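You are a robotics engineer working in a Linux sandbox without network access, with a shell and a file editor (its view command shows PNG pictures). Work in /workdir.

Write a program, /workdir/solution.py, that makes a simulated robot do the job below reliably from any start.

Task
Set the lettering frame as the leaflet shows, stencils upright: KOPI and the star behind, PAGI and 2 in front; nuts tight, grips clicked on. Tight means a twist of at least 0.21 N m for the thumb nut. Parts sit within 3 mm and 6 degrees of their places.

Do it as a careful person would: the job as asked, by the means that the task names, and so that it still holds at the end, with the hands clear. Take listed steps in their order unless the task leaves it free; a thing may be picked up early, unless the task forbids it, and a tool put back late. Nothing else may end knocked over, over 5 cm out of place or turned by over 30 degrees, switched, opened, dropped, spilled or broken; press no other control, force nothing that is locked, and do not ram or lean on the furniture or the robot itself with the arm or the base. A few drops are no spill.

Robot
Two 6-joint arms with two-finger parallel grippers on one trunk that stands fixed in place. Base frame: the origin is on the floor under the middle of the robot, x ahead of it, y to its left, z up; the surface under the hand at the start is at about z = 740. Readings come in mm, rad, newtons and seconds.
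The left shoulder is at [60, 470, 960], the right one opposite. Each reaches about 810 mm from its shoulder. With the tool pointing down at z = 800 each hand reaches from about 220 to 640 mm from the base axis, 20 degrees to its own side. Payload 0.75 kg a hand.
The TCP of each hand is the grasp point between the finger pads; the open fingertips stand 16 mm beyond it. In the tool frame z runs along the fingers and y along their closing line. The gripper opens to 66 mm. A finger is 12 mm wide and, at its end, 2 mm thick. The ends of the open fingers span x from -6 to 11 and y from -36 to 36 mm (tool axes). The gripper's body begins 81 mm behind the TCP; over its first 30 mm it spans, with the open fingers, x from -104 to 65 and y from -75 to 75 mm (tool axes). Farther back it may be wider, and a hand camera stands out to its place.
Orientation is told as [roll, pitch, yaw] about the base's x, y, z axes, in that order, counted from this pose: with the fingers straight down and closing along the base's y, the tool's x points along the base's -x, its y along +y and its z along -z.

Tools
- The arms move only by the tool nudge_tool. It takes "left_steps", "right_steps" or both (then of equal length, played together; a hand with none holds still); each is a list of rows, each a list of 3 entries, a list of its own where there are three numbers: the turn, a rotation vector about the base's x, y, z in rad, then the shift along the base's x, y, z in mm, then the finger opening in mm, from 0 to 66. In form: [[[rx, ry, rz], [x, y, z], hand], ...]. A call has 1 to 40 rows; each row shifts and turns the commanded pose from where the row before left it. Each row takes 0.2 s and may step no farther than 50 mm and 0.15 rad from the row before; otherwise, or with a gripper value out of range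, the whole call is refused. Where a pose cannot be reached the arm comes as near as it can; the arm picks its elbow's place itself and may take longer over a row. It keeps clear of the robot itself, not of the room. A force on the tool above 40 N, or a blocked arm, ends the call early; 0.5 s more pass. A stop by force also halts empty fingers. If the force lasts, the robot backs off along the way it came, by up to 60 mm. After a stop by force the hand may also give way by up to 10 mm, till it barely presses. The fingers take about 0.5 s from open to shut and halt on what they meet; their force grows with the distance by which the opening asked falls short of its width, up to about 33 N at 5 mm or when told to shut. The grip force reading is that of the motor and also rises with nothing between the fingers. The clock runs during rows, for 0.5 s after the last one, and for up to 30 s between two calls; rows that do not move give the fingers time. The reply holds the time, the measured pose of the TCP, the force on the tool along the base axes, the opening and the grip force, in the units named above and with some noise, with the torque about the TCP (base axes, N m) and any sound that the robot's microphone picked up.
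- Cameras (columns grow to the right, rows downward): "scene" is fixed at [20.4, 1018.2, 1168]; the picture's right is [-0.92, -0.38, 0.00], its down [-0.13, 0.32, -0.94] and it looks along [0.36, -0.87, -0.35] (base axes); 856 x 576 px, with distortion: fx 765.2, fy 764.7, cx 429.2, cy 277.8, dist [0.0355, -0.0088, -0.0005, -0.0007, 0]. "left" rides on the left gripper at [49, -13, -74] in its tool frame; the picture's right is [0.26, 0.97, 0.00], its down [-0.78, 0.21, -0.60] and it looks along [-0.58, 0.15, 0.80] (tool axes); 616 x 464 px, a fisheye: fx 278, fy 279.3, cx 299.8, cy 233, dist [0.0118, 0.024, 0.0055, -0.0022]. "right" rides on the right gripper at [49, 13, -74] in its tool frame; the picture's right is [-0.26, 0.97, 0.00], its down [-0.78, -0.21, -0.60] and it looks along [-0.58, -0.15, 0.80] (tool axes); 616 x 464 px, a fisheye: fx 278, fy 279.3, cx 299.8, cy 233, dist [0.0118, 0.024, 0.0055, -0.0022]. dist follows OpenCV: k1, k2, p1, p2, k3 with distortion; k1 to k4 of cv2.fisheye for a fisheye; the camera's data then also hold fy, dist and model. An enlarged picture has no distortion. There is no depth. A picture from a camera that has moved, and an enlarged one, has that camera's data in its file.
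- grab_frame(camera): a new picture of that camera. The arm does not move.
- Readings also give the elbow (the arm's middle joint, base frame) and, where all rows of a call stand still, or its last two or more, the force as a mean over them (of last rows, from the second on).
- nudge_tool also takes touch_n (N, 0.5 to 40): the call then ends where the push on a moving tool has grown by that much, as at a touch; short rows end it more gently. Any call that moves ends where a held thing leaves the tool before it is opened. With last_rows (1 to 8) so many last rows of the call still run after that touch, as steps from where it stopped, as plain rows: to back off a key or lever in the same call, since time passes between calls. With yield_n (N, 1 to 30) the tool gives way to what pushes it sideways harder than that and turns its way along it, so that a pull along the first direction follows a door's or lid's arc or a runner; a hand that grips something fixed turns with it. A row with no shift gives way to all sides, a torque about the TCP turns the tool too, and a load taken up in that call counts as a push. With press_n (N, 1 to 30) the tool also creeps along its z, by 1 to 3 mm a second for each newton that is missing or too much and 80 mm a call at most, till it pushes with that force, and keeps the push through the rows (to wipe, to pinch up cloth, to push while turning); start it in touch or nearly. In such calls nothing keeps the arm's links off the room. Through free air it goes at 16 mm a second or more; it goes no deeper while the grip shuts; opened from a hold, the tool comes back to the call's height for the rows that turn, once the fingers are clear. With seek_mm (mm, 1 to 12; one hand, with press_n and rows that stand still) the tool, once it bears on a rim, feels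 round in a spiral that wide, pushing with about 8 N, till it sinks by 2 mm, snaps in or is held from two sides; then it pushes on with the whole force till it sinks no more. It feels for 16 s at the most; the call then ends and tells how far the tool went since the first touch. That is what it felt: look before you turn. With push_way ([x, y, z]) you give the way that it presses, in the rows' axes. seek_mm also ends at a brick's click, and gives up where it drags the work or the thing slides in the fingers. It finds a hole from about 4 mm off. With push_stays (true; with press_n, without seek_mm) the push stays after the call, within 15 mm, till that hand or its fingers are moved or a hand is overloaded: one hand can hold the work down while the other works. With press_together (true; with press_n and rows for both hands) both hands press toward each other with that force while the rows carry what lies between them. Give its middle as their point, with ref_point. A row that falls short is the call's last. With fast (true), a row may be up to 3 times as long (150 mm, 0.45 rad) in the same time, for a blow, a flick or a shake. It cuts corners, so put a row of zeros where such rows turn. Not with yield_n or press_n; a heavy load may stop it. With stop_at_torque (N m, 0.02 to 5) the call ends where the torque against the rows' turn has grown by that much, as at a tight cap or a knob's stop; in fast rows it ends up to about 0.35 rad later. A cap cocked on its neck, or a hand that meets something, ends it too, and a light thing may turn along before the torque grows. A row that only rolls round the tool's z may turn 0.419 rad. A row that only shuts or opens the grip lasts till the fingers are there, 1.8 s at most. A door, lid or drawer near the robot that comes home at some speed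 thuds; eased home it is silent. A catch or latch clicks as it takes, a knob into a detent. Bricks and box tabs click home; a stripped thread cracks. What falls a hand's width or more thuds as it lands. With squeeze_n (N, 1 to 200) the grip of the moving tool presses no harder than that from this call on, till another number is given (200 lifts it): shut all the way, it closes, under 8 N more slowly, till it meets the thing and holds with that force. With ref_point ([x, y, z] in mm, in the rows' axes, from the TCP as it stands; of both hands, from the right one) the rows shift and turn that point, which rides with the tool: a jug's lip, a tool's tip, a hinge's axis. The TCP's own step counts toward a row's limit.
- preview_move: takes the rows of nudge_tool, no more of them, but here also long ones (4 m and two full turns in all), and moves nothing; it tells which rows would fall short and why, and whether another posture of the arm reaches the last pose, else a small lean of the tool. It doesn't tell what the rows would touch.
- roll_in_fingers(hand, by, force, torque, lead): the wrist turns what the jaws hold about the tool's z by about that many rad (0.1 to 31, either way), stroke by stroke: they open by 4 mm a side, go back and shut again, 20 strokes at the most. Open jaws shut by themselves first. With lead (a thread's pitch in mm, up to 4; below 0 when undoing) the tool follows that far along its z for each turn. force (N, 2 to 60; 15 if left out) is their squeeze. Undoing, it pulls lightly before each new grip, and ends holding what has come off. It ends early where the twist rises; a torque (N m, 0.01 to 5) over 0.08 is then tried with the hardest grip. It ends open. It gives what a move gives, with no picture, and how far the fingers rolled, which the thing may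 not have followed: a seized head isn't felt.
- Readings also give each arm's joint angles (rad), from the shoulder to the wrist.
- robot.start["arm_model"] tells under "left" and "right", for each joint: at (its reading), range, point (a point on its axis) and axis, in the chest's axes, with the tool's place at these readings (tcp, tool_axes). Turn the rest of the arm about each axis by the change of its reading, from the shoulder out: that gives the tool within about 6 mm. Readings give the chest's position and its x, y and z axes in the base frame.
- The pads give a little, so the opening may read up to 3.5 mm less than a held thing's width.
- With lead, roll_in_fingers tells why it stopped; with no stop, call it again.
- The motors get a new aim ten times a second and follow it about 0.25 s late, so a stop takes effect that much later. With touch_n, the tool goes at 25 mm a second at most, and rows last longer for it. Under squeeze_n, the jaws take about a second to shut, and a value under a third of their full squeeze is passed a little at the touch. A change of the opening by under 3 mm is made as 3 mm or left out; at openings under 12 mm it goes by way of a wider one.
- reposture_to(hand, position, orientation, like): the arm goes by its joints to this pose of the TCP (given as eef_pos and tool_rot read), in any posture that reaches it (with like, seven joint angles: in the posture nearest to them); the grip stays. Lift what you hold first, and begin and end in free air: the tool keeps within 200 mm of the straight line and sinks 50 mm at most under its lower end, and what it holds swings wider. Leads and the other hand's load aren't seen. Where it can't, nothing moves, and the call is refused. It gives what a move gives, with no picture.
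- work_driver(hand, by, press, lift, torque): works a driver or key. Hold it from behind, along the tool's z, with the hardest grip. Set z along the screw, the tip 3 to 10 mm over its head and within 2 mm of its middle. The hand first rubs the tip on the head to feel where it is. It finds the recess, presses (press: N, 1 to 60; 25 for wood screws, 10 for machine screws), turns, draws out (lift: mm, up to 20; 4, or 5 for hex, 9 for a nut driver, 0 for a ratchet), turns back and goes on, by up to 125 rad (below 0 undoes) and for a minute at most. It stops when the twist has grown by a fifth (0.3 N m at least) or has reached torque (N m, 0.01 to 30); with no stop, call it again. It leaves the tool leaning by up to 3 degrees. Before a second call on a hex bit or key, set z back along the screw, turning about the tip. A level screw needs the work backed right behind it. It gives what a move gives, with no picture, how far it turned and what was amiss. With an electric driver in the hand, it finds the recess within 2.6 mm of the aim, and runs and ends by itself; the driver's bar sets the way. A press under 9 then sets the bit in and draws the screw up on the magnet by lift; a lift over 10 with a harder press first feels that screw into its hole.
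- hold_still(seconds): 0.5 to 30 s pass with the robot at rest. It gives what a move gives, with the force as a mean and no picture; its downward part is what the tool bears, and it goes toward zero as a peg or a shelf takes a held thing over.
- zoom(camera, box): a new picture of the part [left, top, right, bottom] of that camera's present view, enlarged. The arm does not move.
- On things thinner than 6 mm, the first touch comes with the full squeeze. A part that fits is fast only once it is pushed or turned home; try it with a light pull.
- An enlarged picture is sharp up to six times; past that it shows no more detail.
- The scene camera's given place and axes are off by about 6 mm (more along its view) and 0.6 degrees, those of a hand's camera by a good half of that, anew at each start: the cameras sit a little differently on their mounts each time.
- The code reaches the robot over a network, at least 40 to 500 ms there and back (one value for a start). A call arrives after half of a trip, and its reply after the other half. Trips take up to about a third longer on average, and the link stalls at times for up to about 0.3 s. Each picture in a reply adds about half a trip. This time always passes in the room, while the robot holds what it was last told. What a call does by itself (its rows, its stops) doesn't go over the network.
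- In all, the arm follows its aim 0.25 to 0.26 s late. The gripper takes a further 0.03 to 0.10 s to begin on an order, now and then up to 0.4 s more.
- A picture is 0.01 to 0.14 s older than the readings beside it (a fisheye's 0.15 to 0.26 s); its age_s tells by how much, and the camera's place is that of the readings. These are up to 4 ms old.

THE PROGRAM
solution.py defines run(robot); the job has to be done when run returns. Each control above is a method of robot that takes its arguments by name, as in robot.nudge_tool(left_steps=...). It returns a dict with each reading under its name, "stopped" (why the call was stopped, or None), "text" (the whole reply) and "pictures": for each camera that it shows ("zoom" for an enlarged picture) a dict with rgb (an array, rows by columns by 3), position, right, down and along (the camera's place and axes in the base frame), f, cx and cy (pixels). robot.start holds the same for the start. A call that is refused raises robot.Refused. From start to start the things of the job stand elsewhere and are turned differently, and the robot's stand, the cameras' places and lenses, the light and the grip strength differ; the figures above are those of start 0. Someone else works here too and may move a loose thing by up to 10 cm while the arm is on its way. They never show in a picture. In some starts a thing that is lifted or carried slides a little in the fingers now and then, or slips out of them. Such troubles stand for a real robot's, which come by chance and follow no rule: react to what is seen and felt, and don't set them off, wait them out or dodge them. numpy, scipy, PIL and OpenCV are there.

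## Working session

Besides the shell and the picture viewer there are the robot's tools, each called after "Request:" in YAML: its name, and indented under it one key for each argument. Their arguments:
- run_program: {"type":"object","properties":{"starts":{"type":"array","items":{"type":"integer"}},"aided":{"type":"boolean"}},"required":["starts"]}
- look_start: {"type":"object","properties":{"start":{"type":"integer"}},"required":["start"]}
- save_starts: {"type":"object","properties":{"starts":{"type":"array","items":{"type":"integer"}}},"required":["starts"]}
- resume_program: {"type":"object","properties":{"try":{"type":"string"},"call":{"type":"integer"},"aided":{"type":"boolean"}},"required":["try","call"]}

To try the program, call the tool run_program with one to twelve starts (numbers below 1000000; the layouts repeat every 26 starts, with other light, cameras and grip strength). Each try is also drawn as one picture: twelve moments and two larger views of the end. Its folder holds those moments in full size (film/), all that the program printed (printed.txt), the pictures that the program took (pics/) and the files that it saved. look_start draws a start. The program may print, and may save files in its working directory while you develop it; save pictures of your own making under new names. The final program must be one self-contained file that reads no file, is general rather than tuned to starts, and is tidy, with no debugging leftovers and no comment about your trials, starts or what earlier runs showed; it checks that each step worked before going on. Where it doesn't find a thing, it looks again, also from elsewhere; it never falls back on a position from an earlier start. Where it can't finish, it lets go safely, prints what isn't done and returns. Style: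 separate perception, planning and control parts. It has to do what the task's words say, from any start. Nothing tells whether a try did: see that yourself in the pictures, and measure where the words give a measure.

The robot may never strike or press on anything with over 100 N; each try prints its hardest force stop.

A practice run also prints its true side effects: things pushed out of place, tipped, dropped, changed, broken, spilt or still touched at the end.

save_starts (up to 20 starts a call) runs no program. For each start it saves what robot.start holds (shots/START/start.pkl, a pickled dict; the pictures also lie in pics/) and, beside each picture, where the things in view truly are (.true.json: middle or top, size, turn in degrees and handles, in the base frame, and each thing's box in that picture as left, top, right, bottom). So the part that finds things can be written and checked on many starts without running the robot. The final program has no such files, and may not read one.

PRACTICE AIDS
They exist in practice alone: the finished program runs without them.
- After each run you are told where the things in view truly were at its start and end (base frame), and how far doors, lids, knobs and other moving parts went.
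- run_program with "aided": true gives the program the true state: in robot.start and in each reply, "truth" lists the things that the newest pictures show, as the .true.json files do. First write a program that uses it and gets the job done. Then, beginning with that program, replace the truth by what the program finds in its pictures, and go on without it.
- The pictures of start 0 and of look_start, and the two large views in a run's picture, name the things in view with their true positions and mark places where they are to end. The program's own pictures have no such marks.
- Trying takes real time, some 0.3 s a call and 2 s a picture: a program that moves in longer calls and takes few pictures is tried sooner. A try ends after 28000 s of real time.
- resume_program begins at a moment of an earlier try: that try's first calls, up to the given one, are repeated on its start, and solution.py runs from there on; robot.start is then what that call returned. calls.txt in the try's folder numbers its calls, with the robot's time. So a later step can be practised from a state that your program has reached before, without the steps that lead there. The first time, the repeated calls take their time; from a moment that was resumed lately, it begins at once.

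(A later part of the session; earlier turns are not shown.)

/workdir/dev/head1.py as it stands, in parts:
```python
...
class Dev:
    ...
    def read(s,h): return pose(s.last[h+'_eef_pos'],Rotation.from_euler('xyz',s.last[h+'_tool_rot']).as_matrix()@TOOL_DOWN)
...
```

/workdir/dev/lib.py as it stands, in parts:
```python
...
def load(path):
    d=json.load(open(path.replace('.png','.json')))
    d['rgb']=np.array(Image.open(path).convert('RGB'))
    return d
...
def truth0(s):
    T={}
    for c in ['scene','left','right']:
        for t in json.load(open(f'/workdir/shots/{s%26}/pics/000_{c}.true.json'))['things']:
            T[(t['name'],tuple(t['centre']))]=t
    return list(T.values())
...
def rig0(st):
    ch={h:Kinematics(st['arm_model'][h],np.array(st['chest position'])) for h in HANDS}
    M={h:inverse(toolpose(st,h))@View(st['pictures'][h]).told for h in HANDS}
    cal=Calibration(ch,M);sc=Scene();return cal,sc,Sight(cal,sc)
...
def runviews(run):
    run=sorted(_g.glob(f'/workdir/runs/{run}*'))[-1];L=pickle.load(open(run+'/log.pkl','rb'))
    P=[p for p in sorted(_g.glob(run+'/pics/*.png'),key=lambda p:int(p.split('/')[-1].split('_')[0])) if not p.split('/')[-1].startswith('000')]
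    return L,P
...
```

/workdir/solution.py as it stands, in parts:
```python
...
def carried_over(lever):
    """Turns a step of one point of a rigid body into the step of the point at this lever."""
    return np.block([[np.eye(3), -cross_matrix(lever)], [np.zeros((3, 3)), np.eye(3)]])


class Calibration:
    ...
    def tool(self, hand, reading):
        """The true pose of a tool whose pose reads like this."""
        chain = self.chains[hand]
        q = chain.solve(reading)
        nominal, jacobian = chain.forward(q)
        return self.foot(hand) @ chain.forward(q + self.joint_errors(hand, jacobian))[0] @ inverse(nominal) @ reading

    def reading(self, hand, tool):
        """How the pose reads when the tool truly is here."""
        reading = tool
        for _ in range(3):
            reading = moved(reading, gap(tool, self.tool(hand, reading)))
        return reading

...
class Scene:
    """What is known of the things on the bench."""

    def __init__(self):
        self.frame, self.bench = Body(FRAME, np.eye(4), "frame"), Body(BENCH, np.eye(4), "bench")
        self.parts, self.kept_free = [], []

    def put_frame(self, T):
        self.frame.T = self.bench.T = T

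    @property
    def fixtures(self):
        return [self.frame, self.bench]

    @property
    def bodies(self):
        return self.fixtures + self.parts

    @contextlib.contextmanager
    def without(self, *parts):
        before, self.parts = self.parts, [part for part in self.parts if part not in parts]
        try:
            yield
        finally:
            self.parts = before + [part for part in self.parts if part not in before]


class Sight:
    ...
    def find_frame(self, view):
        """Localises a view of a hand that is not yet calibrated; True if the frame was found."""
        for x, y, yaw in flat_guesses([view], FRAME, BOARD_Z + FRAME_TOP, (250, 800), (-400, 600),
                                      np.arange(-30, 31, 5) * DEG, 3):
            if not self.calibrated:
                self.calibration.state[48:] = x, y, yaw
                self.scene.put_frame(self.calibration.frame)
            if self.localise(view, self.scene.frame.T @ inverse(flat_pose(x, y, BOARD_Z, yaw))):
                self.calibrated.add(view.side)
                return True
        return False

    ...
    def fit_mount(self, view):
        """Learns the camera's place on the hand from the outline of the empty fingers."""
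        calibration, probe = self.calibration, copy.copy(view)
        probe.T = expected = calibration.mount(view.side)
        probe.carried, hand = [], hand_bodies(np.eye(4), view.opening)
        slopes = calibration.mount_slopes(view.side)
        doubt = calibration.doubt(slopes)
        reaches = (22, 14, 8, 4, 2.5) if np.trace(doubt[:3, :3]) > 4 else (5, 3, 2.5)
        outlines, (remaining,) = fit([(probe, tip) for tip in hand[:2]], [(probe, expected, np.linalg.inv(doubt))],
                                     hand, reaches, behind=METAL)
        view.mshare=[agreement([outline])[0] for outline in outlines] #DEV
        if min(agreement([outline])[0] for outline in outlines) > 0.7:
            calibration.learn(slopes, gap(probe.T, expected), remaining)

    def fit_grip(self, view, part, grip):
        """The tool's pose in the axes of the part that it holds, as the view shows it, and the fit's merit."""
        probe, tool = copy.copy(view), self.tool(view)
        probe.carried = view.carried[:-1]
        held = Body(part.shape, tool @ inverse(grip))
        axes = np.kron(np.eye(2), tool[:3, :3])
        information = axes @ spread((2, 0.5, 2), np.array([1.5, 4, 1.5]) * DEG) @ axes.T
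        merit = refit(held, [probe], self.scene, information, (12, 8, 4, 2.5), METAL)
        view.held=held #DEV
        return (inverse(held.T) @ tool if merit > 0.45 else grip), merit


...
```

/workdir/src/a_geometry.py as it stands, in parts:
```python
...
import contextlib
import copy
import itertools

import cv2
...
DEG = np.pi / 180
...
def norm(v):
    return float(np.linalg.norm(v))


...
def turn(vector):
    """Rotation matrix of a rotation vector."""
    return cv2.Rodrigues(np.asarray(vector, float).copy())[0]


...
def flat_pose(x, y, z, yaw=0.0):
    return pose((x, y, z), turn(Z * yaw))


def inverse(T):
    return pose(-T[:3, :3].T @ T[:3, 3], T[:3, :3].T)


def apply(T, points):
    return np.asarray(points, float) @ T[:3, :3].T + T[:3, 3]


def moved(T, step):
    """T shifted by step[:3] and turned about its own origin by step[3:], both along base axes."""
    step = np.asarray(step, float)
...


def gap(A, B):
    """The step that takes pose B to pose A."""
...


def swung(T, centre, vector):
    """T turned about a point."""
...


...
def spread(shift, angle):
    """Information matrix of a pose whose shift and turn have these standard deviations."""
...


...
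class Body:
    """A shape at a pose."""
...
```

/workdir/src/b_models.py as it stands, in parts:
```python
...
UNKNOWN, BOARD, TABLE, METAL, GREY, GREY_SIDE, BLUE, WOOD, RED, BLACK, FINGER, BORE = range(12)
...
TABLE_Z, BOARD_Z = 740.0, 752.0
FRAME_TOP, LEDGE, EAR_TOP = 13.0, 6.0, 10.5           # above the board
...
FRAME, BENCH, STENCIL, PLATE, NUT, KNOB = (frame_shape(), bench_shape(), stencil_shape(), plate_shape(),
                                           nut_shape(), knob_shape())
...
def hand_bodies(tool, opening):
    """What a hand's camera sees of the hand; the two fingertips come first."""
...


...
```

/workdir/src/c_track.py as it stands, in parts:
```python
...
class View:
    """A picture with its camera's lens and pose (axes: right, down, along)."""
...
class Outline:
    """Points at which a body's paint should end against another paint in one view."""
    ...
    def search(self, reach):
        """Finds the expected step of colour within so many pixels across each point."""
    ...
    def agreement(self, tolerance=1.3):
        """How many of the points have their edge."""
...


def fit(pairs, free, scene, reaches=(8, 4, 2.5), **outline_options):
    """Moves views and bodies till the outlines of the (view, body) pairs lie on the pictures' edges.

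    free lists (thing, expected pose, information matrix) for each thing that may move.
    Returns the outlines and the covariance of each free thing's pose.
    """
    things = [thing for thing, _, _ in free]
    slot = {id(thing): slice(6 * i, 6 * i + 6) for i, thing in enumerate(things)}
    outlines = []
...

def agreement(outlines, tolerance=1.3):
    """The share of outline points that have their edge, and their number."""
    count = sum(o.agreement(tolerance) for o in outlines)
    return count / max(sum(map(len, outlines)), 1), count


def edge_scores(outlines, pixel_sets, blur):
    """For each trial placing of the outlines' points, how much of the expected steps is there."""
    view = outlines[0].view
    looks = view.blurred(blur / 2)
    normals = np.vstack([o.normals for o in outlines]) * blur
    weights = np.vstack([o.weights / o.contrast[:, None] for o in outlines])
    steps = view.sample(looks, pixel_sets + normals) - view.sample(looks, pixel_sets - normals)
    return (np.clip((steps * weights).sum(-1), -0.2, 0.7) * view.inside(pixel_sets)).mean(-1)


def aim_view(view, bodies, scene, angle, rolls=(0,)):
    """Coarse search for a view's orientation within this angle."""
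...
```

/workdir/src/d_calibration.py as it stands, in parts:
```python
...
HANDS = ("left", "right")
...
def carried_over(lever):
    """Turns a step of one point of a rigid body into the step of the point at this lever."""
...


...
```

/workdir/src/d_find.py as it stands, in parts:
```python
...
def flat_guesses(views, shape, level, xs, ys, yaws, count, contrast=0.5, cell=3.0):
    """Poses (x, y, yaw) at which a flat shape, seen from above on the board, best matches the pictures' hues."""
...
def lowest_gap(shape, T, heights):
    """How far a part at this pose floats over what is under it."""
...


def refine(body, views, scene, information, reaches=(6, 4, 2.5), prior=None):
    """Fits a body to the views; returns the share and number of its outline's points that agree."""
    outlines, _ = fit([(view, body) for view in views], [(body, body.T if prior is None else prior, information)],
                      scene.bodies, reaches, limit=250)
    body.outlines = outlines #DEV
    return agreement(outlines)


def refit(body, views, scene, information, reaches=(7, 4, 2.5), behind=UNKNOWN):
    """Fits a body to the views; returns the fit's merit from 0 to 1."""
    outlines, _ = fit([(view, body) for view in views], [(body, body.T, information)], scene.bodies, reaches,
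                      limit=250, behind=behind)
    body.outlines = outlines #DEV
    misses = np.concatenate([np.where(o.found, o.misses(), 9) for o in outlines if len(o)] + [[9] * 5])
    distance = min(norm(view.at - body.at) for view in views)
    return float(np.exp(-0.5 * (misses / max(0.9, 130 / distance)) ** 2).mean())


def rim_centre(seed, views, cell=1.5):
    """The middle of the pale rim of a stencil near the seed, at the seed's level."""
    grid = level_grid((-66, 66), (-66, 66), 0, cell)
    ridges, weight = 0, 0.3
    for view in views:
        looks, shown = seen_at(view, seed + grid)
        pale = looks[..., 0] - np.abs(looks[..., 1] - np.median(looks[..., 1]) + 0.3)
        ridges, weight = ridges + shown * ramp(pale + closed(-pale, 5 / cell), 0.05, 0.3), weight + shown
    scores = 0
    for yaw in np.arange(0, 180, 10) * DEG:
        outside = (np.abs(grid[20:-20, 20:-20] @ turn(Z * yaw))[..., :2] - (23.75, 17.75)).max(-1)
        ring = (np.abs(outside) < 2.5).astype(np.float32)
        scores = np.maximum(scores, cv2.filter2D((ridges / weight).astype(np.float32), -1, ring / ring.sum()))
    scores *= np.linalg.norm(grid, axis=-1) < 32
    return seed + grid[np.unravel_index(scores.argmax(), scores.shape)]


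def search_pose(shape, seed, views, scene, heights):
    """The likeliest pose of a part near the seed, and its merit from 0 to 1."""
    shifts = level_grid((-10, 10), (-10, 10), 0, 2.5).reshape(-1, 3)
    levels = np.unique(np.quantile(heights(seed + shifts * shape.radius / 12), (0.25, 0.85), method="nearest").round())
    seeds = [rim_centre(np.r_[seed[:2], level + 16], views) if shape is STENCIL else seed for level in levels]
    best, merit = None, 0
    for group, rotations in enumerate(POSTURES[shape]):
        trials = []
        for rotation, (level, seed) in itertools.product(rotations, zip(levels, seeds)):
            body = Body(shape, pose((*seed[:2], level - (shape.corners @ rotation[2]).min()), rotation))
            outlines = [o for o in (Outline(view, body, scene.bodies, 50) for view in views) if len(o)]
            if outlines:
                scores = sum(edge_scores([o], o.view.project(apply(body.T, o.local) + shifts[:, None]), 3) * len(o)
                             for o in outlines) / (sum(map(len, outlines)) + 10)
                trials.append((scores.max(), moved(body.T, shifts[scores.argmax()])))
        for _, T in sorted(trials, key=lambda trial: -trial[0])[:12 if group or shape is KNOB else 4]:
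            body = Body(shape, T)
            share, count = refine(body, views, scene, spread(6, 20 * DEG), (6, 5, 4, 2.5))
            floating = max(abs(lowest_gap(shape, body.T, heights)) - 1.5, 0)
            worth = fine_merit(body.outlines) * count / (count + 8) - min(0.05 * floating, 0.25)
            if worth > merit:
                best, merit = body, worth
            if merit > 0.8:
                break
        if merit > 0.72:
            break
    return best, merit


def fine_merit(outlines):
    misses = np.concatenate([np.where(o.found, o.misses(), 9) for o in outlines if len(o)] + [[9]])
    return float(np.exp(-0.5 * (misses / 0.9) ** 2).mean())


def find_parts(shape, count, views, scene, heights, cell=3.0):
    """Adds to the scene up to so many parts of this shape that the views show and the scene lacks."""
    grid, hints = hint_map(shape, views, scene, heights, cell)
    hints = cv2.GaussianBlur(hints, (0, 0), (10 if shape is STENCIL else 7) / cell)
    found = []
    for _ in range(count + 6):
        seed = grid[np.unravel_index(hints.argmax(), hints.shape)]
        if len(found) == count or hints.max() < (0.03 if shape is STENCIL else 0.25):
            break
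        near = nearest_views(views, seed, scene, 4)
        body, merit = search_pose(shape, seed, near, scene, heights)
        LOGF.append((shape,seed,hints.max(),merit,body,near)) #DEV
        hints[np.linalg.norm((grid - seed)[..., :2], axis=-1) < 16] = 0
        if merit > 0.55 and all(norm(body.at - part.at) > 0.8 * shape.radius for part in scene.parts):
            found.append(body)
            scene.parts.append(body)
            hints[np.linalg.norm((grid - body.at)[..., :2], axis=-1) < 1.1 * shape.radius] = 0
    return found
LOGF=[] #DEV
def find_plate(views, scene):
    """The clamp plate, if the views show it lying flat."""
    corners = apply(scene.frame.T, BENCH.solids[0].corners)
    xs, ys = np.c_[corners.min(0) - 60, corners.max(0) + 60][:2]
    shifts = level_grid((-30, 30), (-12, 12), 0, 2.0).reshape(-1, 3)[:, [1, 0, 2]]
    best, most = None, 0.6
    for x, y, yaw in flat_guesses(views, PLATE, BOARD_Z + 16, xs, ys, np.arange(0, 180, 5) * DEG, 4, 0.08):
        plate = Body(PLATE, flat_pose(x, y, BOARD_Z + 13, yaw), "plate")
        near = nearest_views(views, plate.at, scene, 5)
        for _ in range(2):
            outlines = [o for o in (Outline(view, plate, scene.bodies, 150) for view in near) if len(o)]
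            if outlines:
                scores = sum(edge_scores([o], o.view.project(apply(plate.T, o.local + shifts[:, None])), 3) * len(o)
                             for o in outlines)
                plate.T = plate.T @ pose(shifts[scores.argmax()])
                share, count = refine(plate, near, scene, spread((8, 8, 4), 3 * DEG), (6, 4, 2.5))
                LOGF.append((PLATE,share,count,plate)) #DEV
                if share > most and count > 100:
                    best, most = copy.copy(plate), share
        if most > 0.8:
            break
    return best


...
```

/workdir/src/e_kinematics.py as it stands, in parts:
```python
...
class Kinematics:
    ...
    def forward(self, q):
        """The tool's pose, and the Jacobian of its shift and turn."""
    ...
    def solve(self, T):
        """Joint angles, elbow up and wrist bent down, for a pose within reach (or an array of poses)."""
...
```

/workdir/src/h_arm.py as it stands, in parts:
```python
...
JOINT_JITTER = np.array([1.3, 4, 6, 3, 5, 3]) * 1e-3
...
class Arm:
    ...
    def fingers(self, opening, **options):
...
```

View /workdir/dev/a.png

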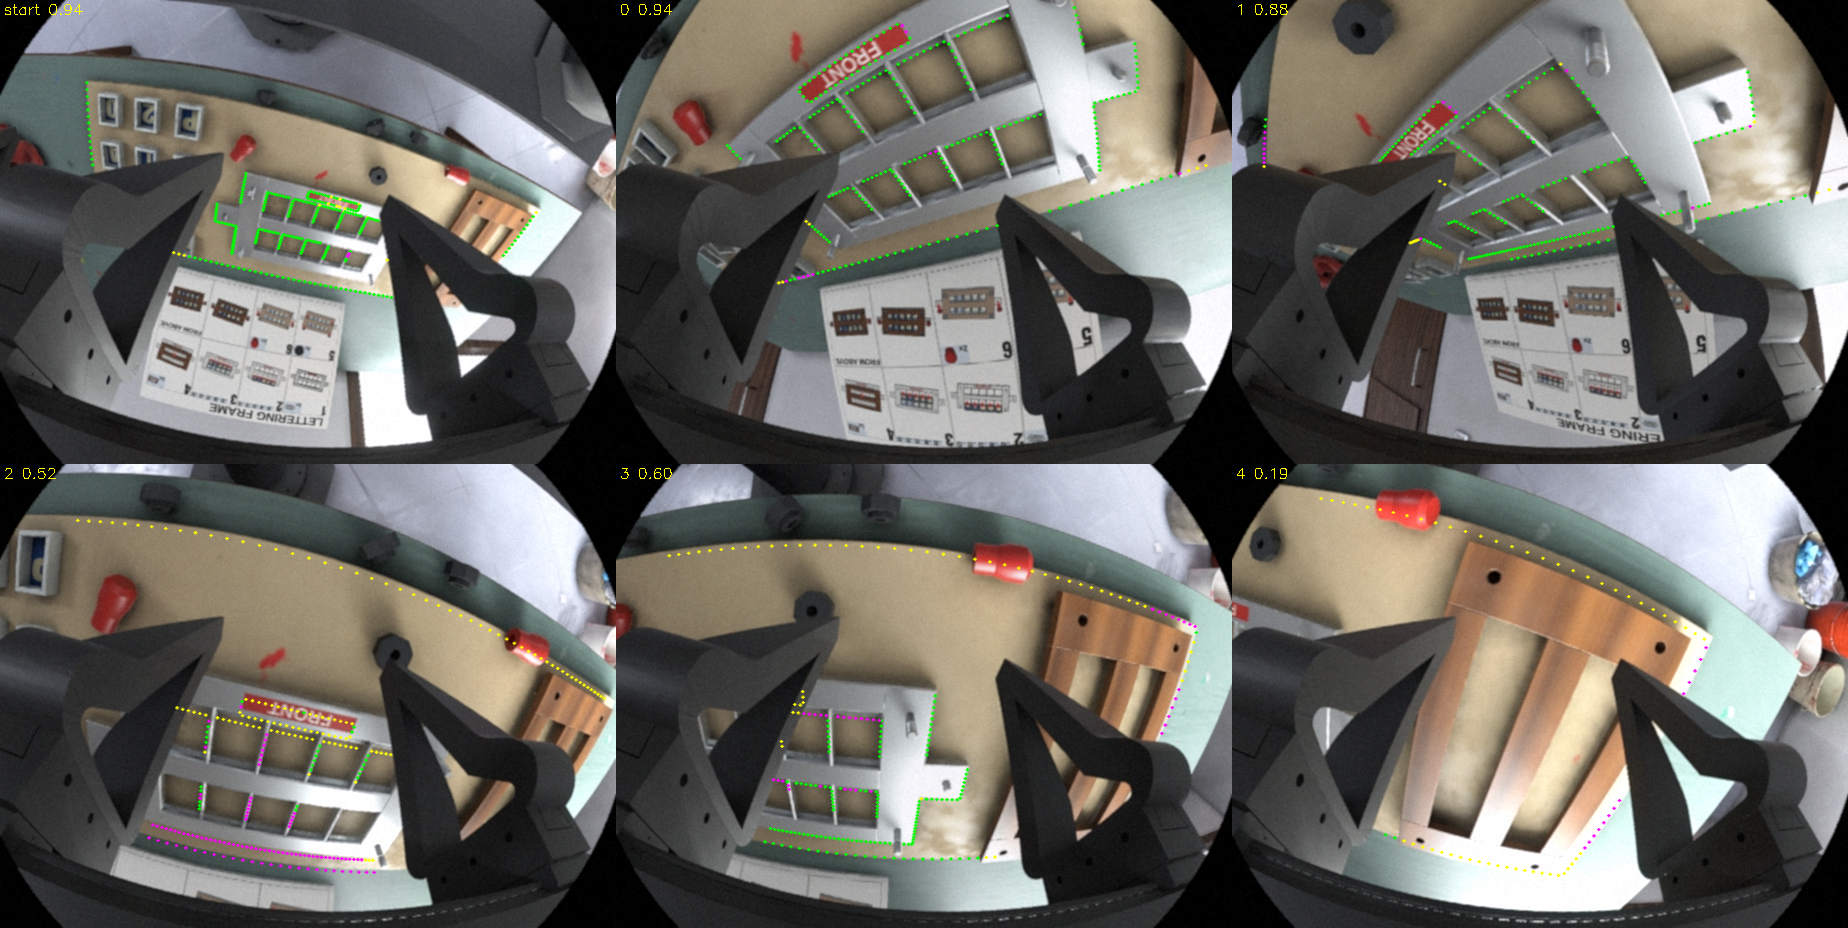

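```bash
cd /workdir && ls runs/010_start0 runs/010_start0/film; python3 -c "
exec(open('dev/lib.py').read())
for t in truth0(0): print(t['name'],t['centre'],t.get('size'),t.get('yaw'))
print(json.load(open('shots/0/pics/000_left.true.json')).keys())
"; cat runs/010_start0/*.txt | grep -v '^ \|^pick' | tail -12 | cut -c1-300
```

```text
runs/010_start0:
calls.txt
film
film.png
log.pkl
pics
printed.txt
said.txt
solution.py

runs/010_start0/film:
00_0s.png
01_24s.png
02_57s.png
03_80s.png
04_102s.png
05_124s.png
06_156s.png
07_187s.png
08_236s.png
09_293s.png
10_344s.png
11_425s.png
letter k stencil [513.0, -162.0, 760.0] [40.0, 52.0, 16.0] -90.0
letter o stencil [347.0, -234.0, 760.0] [40.0, 52.0, 16.0] -90.0
letter p stencil [596.0, -90.0, 760.0] [40.0, 52.0, 16.0] -90.0
letter i stencil [430.0, -162.0, 760.0] [40.0, 52.0, 16.0] -90.0
star stencil [596.0, -234.0, 760.0] [40.0, 52.0, 16.0] -90.0
letter p stencil [347.0, -90.0, 760.0] [40.0, 52.0, 16.0] -90.0
letter a stencil [430.0, -234.0, 760.0] [40.0, 52.0, 16.0] -90.0
letter g stencil [596.0, -162.0, 760.0] [40.0, 52.0, 16.0] -90.0
letter i stencil [513.0, -90.0, 760.0] [40.0, 52.0, 16.0] -90.0
number two stencil [347.0, -162.0, 760.0] [40.0, 52.0, 16.0] -90.0
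clamp plate [471.0, 485.0, 765.0] [300.0, 180.0, 10.0] 0.0
thumb nut [292.0, 61.0, 750.0] [30.0, 30.0, 16.0] -146.0
thumb nut [290.0, 229.0, 754.0] [30.0, 30.0, 16.0] 89.0
thumb nut [376.0, 261.0, 760.0] [30.0, 30.0, 16.0] -26.0
thumb nut [362.0, 16.0, 760.0] [30.0, 30.0, 16.0] -115.0
lifting grip [337.0, 339.0, 765.0] [28.0, 28.0, 40.0] -30.0
dict_keys(['time_s', 'things'])
253 415.0 s nudge_tool
254 416.1 s nudge_tool
255 417.2 s nudge_tool
256 417.3 s grab_frame
257 421.6 s nudge_tool
258 424.6 s nudge_tool
259 424.8 s grab_frame
FAILED Trouble('the part is not where it was')
survey ['*', 'I', 'I', '7', 'P', '2', 'K', 'G', 'A', 'O', 'R', 'P', 'plate', 'grip', 'grip', 'nut', 'nut', 'nut', 'nut'] [1, 1, 1, 1, 1, 0, 1, 1, 1, 1, 1, 1, 1, 1]
Traceback (most recent call last):
<run_path>.Trouble: the part is not where it was
```

```bash
cd /workdir && cat > dev/lag3.py <<'EOF'
exec(open('/workdir/dev/lib.py').read())
from scipy.optimize import least_squares
for run,s in (('010_start0',0),('010_start10',10)):
  L=pickle.load(open(f'runs/{run}/log.pkl','rb'));st=pickle.load(open(f'shots/{s}/start.pkl','rb'));cal,sc,si=rig0(st)
  for h in HANDS:
    ch=cal.chains[h];A=[a for a in L['A'] if a['side']==h and a['learn']]
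    if len(A)<20: continue
    rows=[];ys=[];Js=[]
    for a in A:
        q=ch.solve(a['reading']);T,J=ch.forward(q);Ji=np.linalg.inv(J)
        y=Ji@gap(a['aim'],a['reading'])
        # gravity features: weight at wrist, at elbow, and at tool point
        w=apply(T,ch.wrist_in_tool)-T[:3,3]
        Jw=(carried_over(w)@J)[2]/500
        up=np.zeros(6);up[1]=np.sin(q[1]+ch.shoulder_zero)
        hand=(J[2]/500-Jw)*2.5
        F=np.c_[Ji[:,:3],Ji[:,3:]@T[:3,:3],np.diag(a['way']),np.diag(Jw)[:,1:3],up,np.diag(hand)[:,1:5]]
        rows.append(F);ys.append(y);Js.append(J)
    F=np.array(rows);y=np.array(ys);Js=np.array(Js)
    W=1/JOINT_JITTER
    x=np.linalg.lstsq((F*W[:,None]).reshape(-1,F.shape[2]),(y*W).ravel(),rcond=None)[0]
    r=y-F@x;c=np.einsum('nij,nj->ni',Js,r);n=np.array([a['n'] for a in A])
    print(run,h,len(A),'off',x[:3],x[3:6]*1e3,'fric',x[6:12]*1e3,'grav',x[12:]*1e3)
    print('  joint rms',r.std(0)*1e3,'cart long',c[n>4].std(0)*[1,1,1,57,57,57],'short',c[n<=4].std(0)*[1,1,1,57,57,57])
    print('  start rot',st[h+'_tool_rot'],'lag1 corr',[round(np.corrcoef(r[1:,k],r[:-1,k])[0,1],2) for k in range(6)])
EOF
python3 dev/lag3.py
```

```text
010_start0 left 76 off [-1.09  1.34 -7.2 ] [-15.14  11.51   1.77] fric [ 2.57 16.47  7.4   3.21  3.69  3.8 ] grav [  1.22  18.33 -23.65   2.79  -0.99  13.89   2.61]
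  joint rms [1.89 3.17 4.9  2.31 4.07 3.21] cart long [0.79 0.75 1.13 0.12 0.17 0.13] short [1.06 0.89 1.21 0.2  0.19 0.16]
  start rot [0.012, 0.01, -0.004] lag1 corr [np.float64(0.22), np.float64(0.08), np.float64(-0.04), np.float64(0.15), np.float64(0.02), np.float64(0.12)]
010_start0 right 84 off [ 0.48 -0.97 -6.65] [16.87  9.73  2.17] fric [ 1.74 16.41  5.55  2.37  4.18  2.1 ] grav [  5.2   14.28 -19.83   0.62   1.45  14.6    2.71]
  joint rms [1.98 3.66 6.23 2.51 5.1  3.29] cart long [0.9  0.91 1.3  0.16 0.18 0.13] short [1.08 1.01 1.42 0.22 0.23 0.17]
  start rot [-0.014, 0.009, 0.003] lag1 corr [np.float64(0.12), np.float64(0.25), np.float64(0.3), np.float64(0.04), np.float64(0.14), np.float64(0.18)]
```

```bash
cd /workdir && mkdir -p dev/old && cp -r src dev/old/src_010 && cat > src/d_calibration.py <<'EOF'


# =====================================================================================
# Perception: where the hands truly are
# =====================================================================================

HANDS = ("left", "right")
ARM_SPREAD = np.repeat([2 * DEG, 2 * DEG, 0.7 * DEG, 0.7 * DEG, 6, 0.3 * DEG, 5, 0.6 * DEG], 3)
STANCE, SLIDE, STATES = slice(48, 51), slice(51, 54), 54
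VIEW_NOISE = np.linalg.inv(spread(0.3, 0.1 * DEG))
FRAME_NOISE = np.linalg.inv(spread(0.03, 0.01 * DEG))


def carried_over(lever):
    """Turns a step of one point of a rigid body into the step of the point at this lever."""
    return np.block([[np.eye(3), -np.cross(np.eye(3), lever)], [np.zeros((3, 3)), np.eye(3)]])


def both(rotation):
    """A rotation that acts on a step's shift and on its turn."""
    return np.kron(np.eye(2), rotation)


class Calibration:
    """Estimates the errors in the motors' readings from what the cameras see.

    The bench stays where it was first seen. Each arm has joint offsets (6), joint sag (6), a step of
    its foot (6) and a step of its camera on the mount (6). Then come the robot's stance against the
    bench and the frame's slide on the board (x, y and yaw each).
    """

    def __init__(self, chains, mounts):
        self.chains, self.told_mounts, self.bench = chains, mounts, np.eye(4)
        self.slots = {hand: slice(24 * i, 24 * i + 24) for i, hand in enumerate(HANDS)}
        self.state = np.zeros(STATES)
        self.covariance = np.diag(np.r_[ARM_SPREAD, ARM_SPREAD, 40, 40, 10 * DEG, 0.1, 0.1, 0.03 * DEG] ** 2)
        self.prior, self.sightings = (self.state, self.covariance), []

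    def level_step(self, slot):
        x, y, yaw = self.state[slot]
        return moved(swung(np.eye(4), self.bench[:3, 3], Z * yaw), (x, y, 0))

    @property
    def stance(self):
        return self.level_step(STANCE)

    @property
    def frame(self):
        return self.level_step(SLIDE) @ self.bench

    def foot(self, hand):
        x = self.state[self.slots[hand]]
        return self.stance @ moved(swung(np.eye(4), self.chains[hand].shoulder, x[15:18]), x[12:15])

    def mount(self, hand):
        return moved(self.told_mounts[hand], self.state[self.slots[hand]][18:])

    def joint_errors(self, hand, jacobian):
        x = self.state[self.slots[hand]]
        return x[:6] - x[6:12] * jacobian[2] / 500

    def tool(self, hand, reading):
        """The true pose of a tool whose pose reads like this."""
        chain = self.chains[hand]
        q = chain.solve(reading)
        nominal, jacobian = chain.forward(q)
        return self.foot(hand) @ chain.forward(q + self.joint_errors(hand, jacobian))[0] @ inverse(nominal) @ reading

    def reading(self, hand, tool):
        """How the pose reads when the tool truly is here."""
        to_arm = inverse(self.foot(hand))
        reading = to_arm @ tool
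        for _ in range(3):
            reading = moved(reading, gap(to_arm @ tool, to_arm @ self.tool(hand, reading)))
        return reading

    def expect_view(self, hand, reading):
        """The poses of a camera and of the frame, how they move with the state, and their noise."""
        chain, tool = self.chains[hand], self.tool(hand, reading)
        camera = tool @ self.mount(hand)
        q, foot, stance = chain.solve(reading), self.foot(hand), self.stance
        jacobian = chain.forward(q)[1]
        joints = (carried_over(camera[:3, 3] - tool[:3, 3]) @ both(foot[:3, :3])
                  @ chain.forward(q + self.joint_errors(hand, jacobian))[1])
        slopes = np.zeros((12, STATES))
        slopes[:6, self.slots[hand]] = np.c_[
            joints, -joints * jacobian[2] / 500,
            carried_over(camera[:3, 3] - apply(foot, chain.shoulder)) @ both(stance[:3, :3]), both(tool[:3, :3])]
        slopes[:6, STANCE] = carried_over(camera[:3, 3] - apply(stance, self.bench[:3, 3]))[:, [0, 1, 5]]
        slopes[6:, SLIDE] = np.eye(6)[:, [0, 1, 5]]
        return [camera, self.frame], slopes, block_diag(VIEW_NOISE, FRAME_NOISE)

    def expect_mount(self, hand):
        """The same for a camera's pose on its hand."""
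        return [self.mount(hand)], np.eye(STATES)[self.slots[hand]][18:], VIEW_NOISE

    def doubt(self, slopes, noise):
        return slopes @ self.covariance @ slopes.T + noise

    def learn(self, expect, poses, information, remaining):
        """Takes in the poses that a picture gave, fitted with this information and left with this covariance."""
        expected, _, noise = expect()
        firmness = np.linalg.inv(remaining) - information
        pull = information @ np.concatenate([gap(a, b) for a, b in zip(poses, expected)])
        softening = np.linalg.inv(np.eye(len(pull)) + firmness @ noise)
        self.sightings.append((expect, poses, softening @ firmness, softening @ pull))
        for _ in range(2):
            H = np.linalg.inv(self.prior[1])
            g = H @ (self.prior[0] - self.state)
            for expect, poses, firmness, pull in self.sightings:
                expected, slopes, _ = expect()
                H += slopes.T @ firmness @ slopes
                g += slopes.T @ (pull + firmness @ np.concatenate([gap(a, b) for a, b in zip(poses, expected)]))
            self.covariance = np.linalg.inv(H)
            self.state = self.state + self.covariance @ g

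    def loosen_frame(self, shift=1.5, angle=0.4 * DEG):
        """The frame was touched and may have slid by about this much."""
        self.covariance = (self.covariance + self.covariance.T) / 2
        self.covariance[SLIDE, SLIDE] += np.diag([shift, shift, angle]) ** 2
        self.prior, self.sightings = (self.state, self.covariance), []
EOF
python3 - <<'EOF'
import re
p='/workdir/src/a_geometry.py';s=open(p).read()
s=s.replace("import copy\n","import copy\nimport functools\n").replace("from scipy.optimize","from scipy.linalg import block_diag\nfrom scipy.optimize")
open(p,'w').write(s)
p='/workdir/src/c_track.py';s=open(p).read()
a=s.index("def fit(pairs");b=s.index("def agreement(outlines")
s=s[:a]+'''def fit(pairs, things, expected, information, scene, reaches=(8, 4, 2.5), **outline_options):
    """Moves things (views or bodies) till the outlines of the (view, body) pairs lie on the pictures' edges.

    The information matrix holds them to their expected poses. Returns the outlines and the poses' covariance.
    """
    slot = {id(thing): slice(6 * i, 6 * i + 6) for i, thing in enumerate(things)}
    outlines = []
    for turn_number, reach in enumerate(reaches):
        if turn_number == 0 or reaches[turn_number - 1] > 3:
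            outlines = [Outline(view, body, scene, **outline_options) for view, body in pairs]
        for outline in outlines:
            outline.search(reach)
        for scale in np.geomspace(reach * 0.7, max(reach * 0.2, 0.6), 4):
            H = information.copy()
            g = information @ np.concatenate([gap(thing.T, T) for thing, T in zip(things, expected)])
            for outline in filter(len, outlines):
                miss = outline.misses()
                points, slopes = outline.slopes()
                weight = outline.found / (1 + (miss / scale) ** 2) ** 2 / max(scale, 1.2) ** 2
                J = np.zeros((len(miss), len(g)))
                for thing, sign in ((outline.body, 1), (outline.view, -1)):
                    if id(thing) in slot:
                        J[:, slot[id(thing)]] = sign * np.c_[slopes, np.cross(points - thing.at, slopes)]
                H += J.T @ (J * weight[:, None])
                g += J.T @ (miss * weight)
            step = -np.linalg.solve(H, g)
            for thing in things:
                thing.T = moved(thing.T, step[slot[id(thing)]])
    return outlines, np.linalg.inv(H)


'''+s[b:]
s=s.replace('''def edge_scores(''','''def merit_of(outlines, tolerance=0.9):
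    """From 0 to 1: how closely the outlines lie on the pictures' edges; few points count for less."""
    misses = np.concatenate([np.where(o.found, o.misses(), 99) for o in outlines if len(o)] + [[99] * 6])
    return float(np.exp(-0.5 * (misses / tolerance) ** 2).mean())


def edge_scores(''')
open(p,'w').write(s)

p='/workdir/src/d_find.py';s=open(p).read()
a=s.index("def refine(body");b=s.index("def rim_centre")
s=s[:a]+'''def refit(body, views, scene, information, reaches=(7, 4, 2.5), behind=UNKNOWN):
    """Fits a body to the views; returns the fit's merit from 0 to 1."""
    outlines, _ = fit([(view, body) for view in views], [body], [body.T], information, scene.bodies, reaches,
                      limit=250, behind=behind)
    body.outlines = outlines #DEV
    return merit_of(outlines, max(0.9, 130 / min(norm(view.at - body.at) for view in views)))


'''+s[b:]
s=s.replace('''            share, count = refine(body, views, scene, spread(6, 20 * DEG), (6, 5, 4, 2.5))
            floating = max(abs(lowest_gap(shape, body.T, heights)) - 1.5, 0)
            worth = fine_merit(body.outlines) * count / (count + 8) - min(0.05 * floating, 0.25)
''','''            worth = refit(body, views, scene, spread(6, 20 * DEG), (6, 5, 4, 2.5))
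            worth -= min(0.05 * max(abs(lowest_gap(shape, body.T, heights)) - 1.5, 0), 0.25)
''')
a=s.index("def fine_merit");b=s.index("def find_parts")
s=s[:a]+s[b:]
s=s.replace('''                share, count = refine(plate, near, scene, spread((8, 8, 4), 3 * DEG), (6, 4, 2.5))
                LOGF.append((PLATE,share,count,plate)) #DEV
                if share > most and count > 100:
                    best, most = copy.copy(plate), share
        if most > 0.8:''','''                merit = refit(plate, near, scene, spread((8, 8, 4), 3 * DEG), (6, 4, 2.5))
                LOGF.append((PLATE,merit,plate)) #DEV
                if merit > most and sum(map(len, outlines)) > 100:
                    best, most = copy.copy(plate), merit
        if most > 0.7:''').replace("best, most = None, 0.6","best, most = None, 0.5")
open(p,'w').write(s)
EOF
cat > src/d_sight.py <<'EOF'


# =====================================================================================
# Perception: the hands' cameras
# =====================================================================================

class Scene:
    """What is known of the things on the bench."""

    def __init__(self):
        self.frame, self.bench = Body(FRAME, np.eye(4), "frame"), Body(BENCH, np.eye(4), "bench")
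        self.parts, self.kept_free = [], []
        self.fitted = {}      # the parts that are on the frame, with their poses in its axes

    def put_frame(self, T):
        self.frame.T = T
        for part, place in self.fitted.items():
            part.T = T @ place

    @property
    def loose(self):
        return [part for part in self.parts if part not in self.fitted]

    @property
    def fixtures(self):
        return [self.frame, self.bench]

    @property
    def bodies(self):
        return self.fixtures + self.parts

    @contextlib.contextmanager
    def without(self, *parts):
        before, self.parts = self.parts, [part for part in self.parts if part not in parts]
        try:
            yield
        finally:
            self.parts = before + [part for part in self.parts if part not in before]


class Sight:
    """Turns the hands' pictures into views whose poses are known against the bench."""

    def __init__(self, calibration, scene):
        self.calibration, self.scene, self.calibrated = calibration, scene, set()

    def view(self, picture, hand, opening, load=None, grip=None):
        view = View(picture)
        view.side, view.opening, view.load, view.grip, view.placed = hand, opening, load, grip, False
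        view.reading = view.told @ inverse(self.calibration.told_mounts[hand])
        self.predict(view)
        return view

    def predict(self, view):
        """Puts the view and the frame where the calibration expects them; returns the covariance of that."""
        (view.T, frame), slopes, noise = self.calibration.expect_view(view.side, view.reading)
        self.scene.put_frame(frame)
        tool = inverse(self.calibration.mount(view.side))
        view.carried = hand_bodies(tool, view.opening)
        if view.load:
            view.carried.append(Body(view.load.shape, tool @ inverse(view.grip)))
        return self.calibration.doubt(slopes, noise)

    def tool(self, view):
        return view.T @ inverse(self.calibration.mount(view.side))

    def find_frame(self, view):
        """Localises a view of a hand that is not yet calibrated; True if the frame was found."""
        for x, y, yaw in flat_guesses([view], FRAME, BOARD_Z + FRAME_TOP, (250, 800), (-400, 600),
                                      np.arange(-30, 31, 5) * DEG, 3):
            guess = flat_pose(x, y, BOARD_Z, yaw)
            if not self.calibrated:
                self.calibration.bench = self.scene.bench.T = guess
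            if self.localise(view, self.calibration.frame @ inverse(guess)):
                self.calibrated.add(view.side)
                return True
        return False

    def localise(self, view, hint=np.eye(4), learn=True):
        """Fits a view to the frame and the bench and lets the calibration learn from it; True if it fits."""
        scene = self.scene
        doubt = self.predict(view)
        expected = [view.T, scene.frame.T]
        vague = np.sqrt((np.diag(doubt)[3:6] + (np.diag(doubt)[:3] + np.diag(doubt)[6:9]) / 250 ** 2).max())
        best = None
        for wide in (False, True) if vague < 0.5 * DEG else (True,):
            view.T, scene.frame.T = hint @ expected[0], expected[1]
            information = np.linalg.inv(doubt * (4 if wide and vague < 0.5 * DEG else 1))
            if wide:
                angle = np.clip(2.5 * vague, 2 * DEG, 8 * DEG)
                aim_view(view, scene.fixtures, scene.bodies, angle, np.linspace(-angle, angle, 5) / 2)
            outlines, remaining = fit([(view, body) for body in scene.fixtures], [view, scene.frame], expected,
                                      information, scene.bodies, (8, 5, 5, 4, 2.5) if wide else (4, 2.5))
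            share, count = agreement(outlines)
            step = np.r_[gap(view.T, expected[0]), gap(scene.frame.T, expected[1])]
            least_share, least_count = (0.65, 150 if vague > 2 * DEG else 60) if wide else (0.55, 30)
            good = share > least_share and count > least_count and step @ information @ step < 60
            if not best and not wide or good and (not best or count > 1.15 * best[0]): view.share, view.step, view.count, view.chi, view.outlines, view.wide = share, step, count, step @ information @ step, outlines, wide #DEV
            if not hasattr(view,'share'): view.share, view.step, view.count, view.chi, view.outlines, view.wide = share, step, count, step @ information @ step, outlines, wide #DEV
            if good and (not best or count > 1.15 * best[0]):
                best = count, [view.T, scene.frame.T], information, remaining
            if share > 0.8 or count < 60 * share:
                break
        view.placed = best is not None
        if best and learn:
            self.calibration.learn(functools.partial(self.calibration.expect_view, view.side, view.reading), *best[1:])
        self.predict(view)
        if best:
            view.T = best[1][0]
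        return view.placed

    def fit_mount(self, view):
        """Learns the camera's place on the hand from the outline of the empty fingers."""
        expect = functools.partial(self.calibration.expect_mount, view.side)
        probe, hand = copy.copy(view), hand_bodies(np.eye(4), view.opening)
        (probe.T,), slopes, noise = expect()
        probe.carried, doubt = [], self.calibration.doubt(slopes, noise)
        reaches = (22, 14, 8, 4, 2.5) if np.trace(doubt[:3, :3]) > 4 else (5, 3, 2.5)
        information = np.linalg.inv(doubt)
        outlines, remaining = fit([(probe, tip) for tip in hand[:2]], [probe], [probe.T], information, hand, reaches,
                                  behind=METAL)
        view.mshare=[agreement([outline])[0] for outline in outlines] #DEV
        if min(agreement([outline])[0] for outline in outlines) > 0.7:
            self.calibration.learn(expect, [probe.T], information, remaining)

    def fit_grip(self, view, part, grip):
        """The tool's pose in the axes of the part that it holds, as the view shows it, and the fit's merit."""
        probe, tool = copy.copy(view), self.tool(view)
        probe.carried = view.carried[:-1]
        held = Body(part.shape, tool @ inverse(grip))
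        axes = both(tool[:3, :3])
        information = axes @ spread((2, 0.5, 2), np.array([1.5, 4, 1.5]) * DEG) @ axes.T
        merit = refit(held, [probe], self.scene, information, (12, 8, 4, 2.5), METAL)
        view.held=held #DEV
        return (inverse(held.T) @ tool if merit > 0.45 else grip), merit
EOF
cat > dev/t13.py <<'EOF'
exec(open('/workdir/dev/lib.py').read())
for run,s in (('010_start10',10),('010_start0',0)):
  L,P=runviews(run);st=pickle.load(open(f'shots/{s}/start.pkl','rb'))
  cal,sc,si=rig0(st)
  v=si.view(st['pictures']['left'],'left',66);si.fit_mount(v);print(si.find_frame(v),v.share,v.count,cal.state[48:])
  si.fit_mount(si.view(st['pictures']['right'],'right',66));V=[]
  for i in range(14):
    t=time.time();d=L['V'][i];v=si.view(load(P[i+len(P)-len(L['V'])]),d['side'],d['opening']);si.fit_mount(v);ok=si.localise(v) if v.side in si.calibrated else si.find_frame(v);V.append(v)
    print(i,ok,v.wide,round(v.share,2),v.count,round(v.chi),v.step[:3],v.step[3:6]/DEG,cal.state[48:]*[1,1,57,1,1,57],round(time.time()-t,2))
  print([(si.localise(v,learn=False),round(v.share,2),round(v.chi)) for v in V])
EOF
python3 dev/t13.py
```

```text
True 0.9401408450704225 267 [-24.25   1.33   0.03   0.     0.     0.  ]
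0 True True 0.93 253 7 [-2.01 11.49 -3.91] [ 0.12 -0.59 -0.43] [-34.61  14.44   2.97   0.     0.     0.  ] 0.16
1 True True 0.89 209 25 [-0.6   6.08  2.4 ] [1.34 0.86 0.48] [-35.65  14.38   0.53  -0.02   0.01   0.  ] 0.11
2 True True 0.94 238 12 [4.26 0.36 0.22] [-0.23 -0.22 -0.2 ] [-31.75  13.88   0.83   0.07   0.    -0.01] 0.13
3 True True 0.91 203 9 [ 2.65 -1.47 -1.22] [ 0.05 -0.05  0.09] [-31.8   13.63   0.48   0.09  -0.    -0.  ] 0.12
4 False False 0.18 12 0 [0.06 0.07 0.02] [ 0.01  0.03 -0.02] [-31.74  13.57   0.48   0.09  -0.    -0.  ] 0.09
5 True False 0.92 61 5 [ 1.87 -1.78  0.68] [-0.15 -0.08  0.02] [-29.9   12.53   0.26   0.09  -0.     0.  ] 0.07
6 True True 0.98 213 8 [13.49  3.89 -2.5 ] [-4.21 -3.84  5.49] [-23.43  24.29   1.72   0.09  -0.     0.  ] 0.36
7 True True 0.97 137 9 [ 0.97 -0.37  2.69] [ 0.08 -0.57  0.01] [-24.92  23.36   1.34   0.11  -0.     0.01] 0.14
8 True False 0.89 147 3 [ 0.57  1.31 -0.25] [0.17 0.3  0.19] [-26.58  22.79   0.93   0.12  -0.     0.01] 0.08
9 True False 0.84 71 2 [ 0.77 -0.25 -2.19] [-0.23 -0.03 -0.01] [-26.32  22.42   1.     0.11   0.     0.01] 0.09
10 True False 0.86 56 1 [ 0.11  0.6  -0.1 ] [ 0.11 -0.02 -0.02] [-26.39  22.46   0.99   0.11   0.01   0.01] 0.09
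11 True False 0.94 47 2 [-0.24  0.05 -0.63] [-0.06  0.17  0.02] [-26.48  22.53   0.97   0.1    0.01   0.  ] 0.09
12 True False 0.79 45 4 [-0.2  -0.22 -0.77] [0.03 0.21 0.06] [-26.68  22.11   0.92   0.1    0.02   0.  ] 0.1
13 False False 0.77 23 0 [ 0.13 -0.01  0.08] [-0.03 -0.05 -0.02] [-26.69  22.09   0.92   0.1    0.02   0.  ] 0.07
[(True, 0.94, 2), (True, 0.89, 6), (True, 0.93, 5), (True, 0.82, 2), (False, 0.21, 1), (True, 0.98, 1), (True, 0.97, 7), (True, 0.9, 10), (True, 0.9, 0), (True, 0.85, 0), (True, 0.86, 1), (True, 0.94, 0), (True, 0.79, 1), (False, 0.77, 0)]
True 0.9786324786324786 229 [-8.6   7.48  0.   -0.    0.    0.  ]
0 True True 0.97 311 8 [-3.07  3.03 -3.62] [ 0.27 -0.45 -0.4 ] [-15.33  11.91   0.98  -0.01   0.     0.  ] 0.11
1 True False 0.95 204 10 [1.33 2.19 0.65] [0.77 0.04 0.02] [-18.12  13.06   0.15  -0.02   0.01   0.  ] 0.06
2 True False 0.99 251 6 [ 0.07  0.6  -0.74] [-0.09 -0.1  -0.21] [-18.16  13.36   0.07   0.02   0.01  -0.01] 0.06
3 True False 0.9 180 2 [ 0.67 -0.13 -0.46] [-0.06 -0.06  0.01] [-18.3   13.5   -0.01   0.04   0.01  -0.01] 0.07
4 True False 0.63 42 0 [ 0.07  0.02 -0.24] [0.04 0.05 0.03] [-18.35  13.51  -0.01   0.04   0.01  -0.01] 0.11
5 False False 0.5 30 3 [ 0.25 -0.85  0.61] [-0.22  0.02 -0.05] [-18.35  13.51  -0.01   0.04   0.01  -0.01] 0.07
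6 True True 0.98 246 2 [18.18 -5.28 -1.91] [-1.75  1.89 -1.02] [-11.91  21.5    0.97   0.03   0.01  -0.01] 0.36
7 True False 0.97 117 1 [1.36 0.88 0.06] [ 0.04  0.02 -0.05] [-11.9   20.25   0.98   0.03   0.01  -0.01] 0.08
8 True False 0.97 195 0 [0.27 0.14 0.05] [ 0.06 -0.02  0.01] [-12.04  20.42   0.95   0.03   0.01  -0.01] 0.09
9 True False 0.74 60 1 [0.71 0.3  0.49] [-0.04 -0.2  -0.06] [-11.56  20.43   1.05   0.03   0.01  -0.01] 0.13
10 True False 0.89 56 5 [-1.66  0.11 -0.92] [0.05 0.17 0.05] [-11.55  21.37   1.04   0.03   0.01  -0.02] 0.09
11 True False 0.98 51 2 [-0.21 -0.27  0.38] [-0.11  0.09  0.06] [-11.72  21.17   1.     0.04   0.01  -0.01] 0.09
12 True False 1.0 84 0 [-0.1   0.13  0.27] [ 0.04  0.01 -0.  ] [-11.66  21.28   1.01   0.04   0.01  -0.01] 0.1
13 True False 0.96 45 1 [0.26 0.48 0.13] [ 0.04  0.02 -0.04] [-11.47  21.56   1.05   0.05   0.01  -0.01] 0.1
[(True, 0.97, 2), (True, 0.99, 2), (True, 0.99, 2), (True, 0.91, 1), (True, 0.63, 0), (False, 0.5, 3), (True, 0.98, 0), (True, 0.97, 0), (True, 0.98, 0), (True, 0.73, 3), (True, 0.89, 1), (True, 0.98, 2), (True, 1.0, 0), (True, 0.96, 0)]
```

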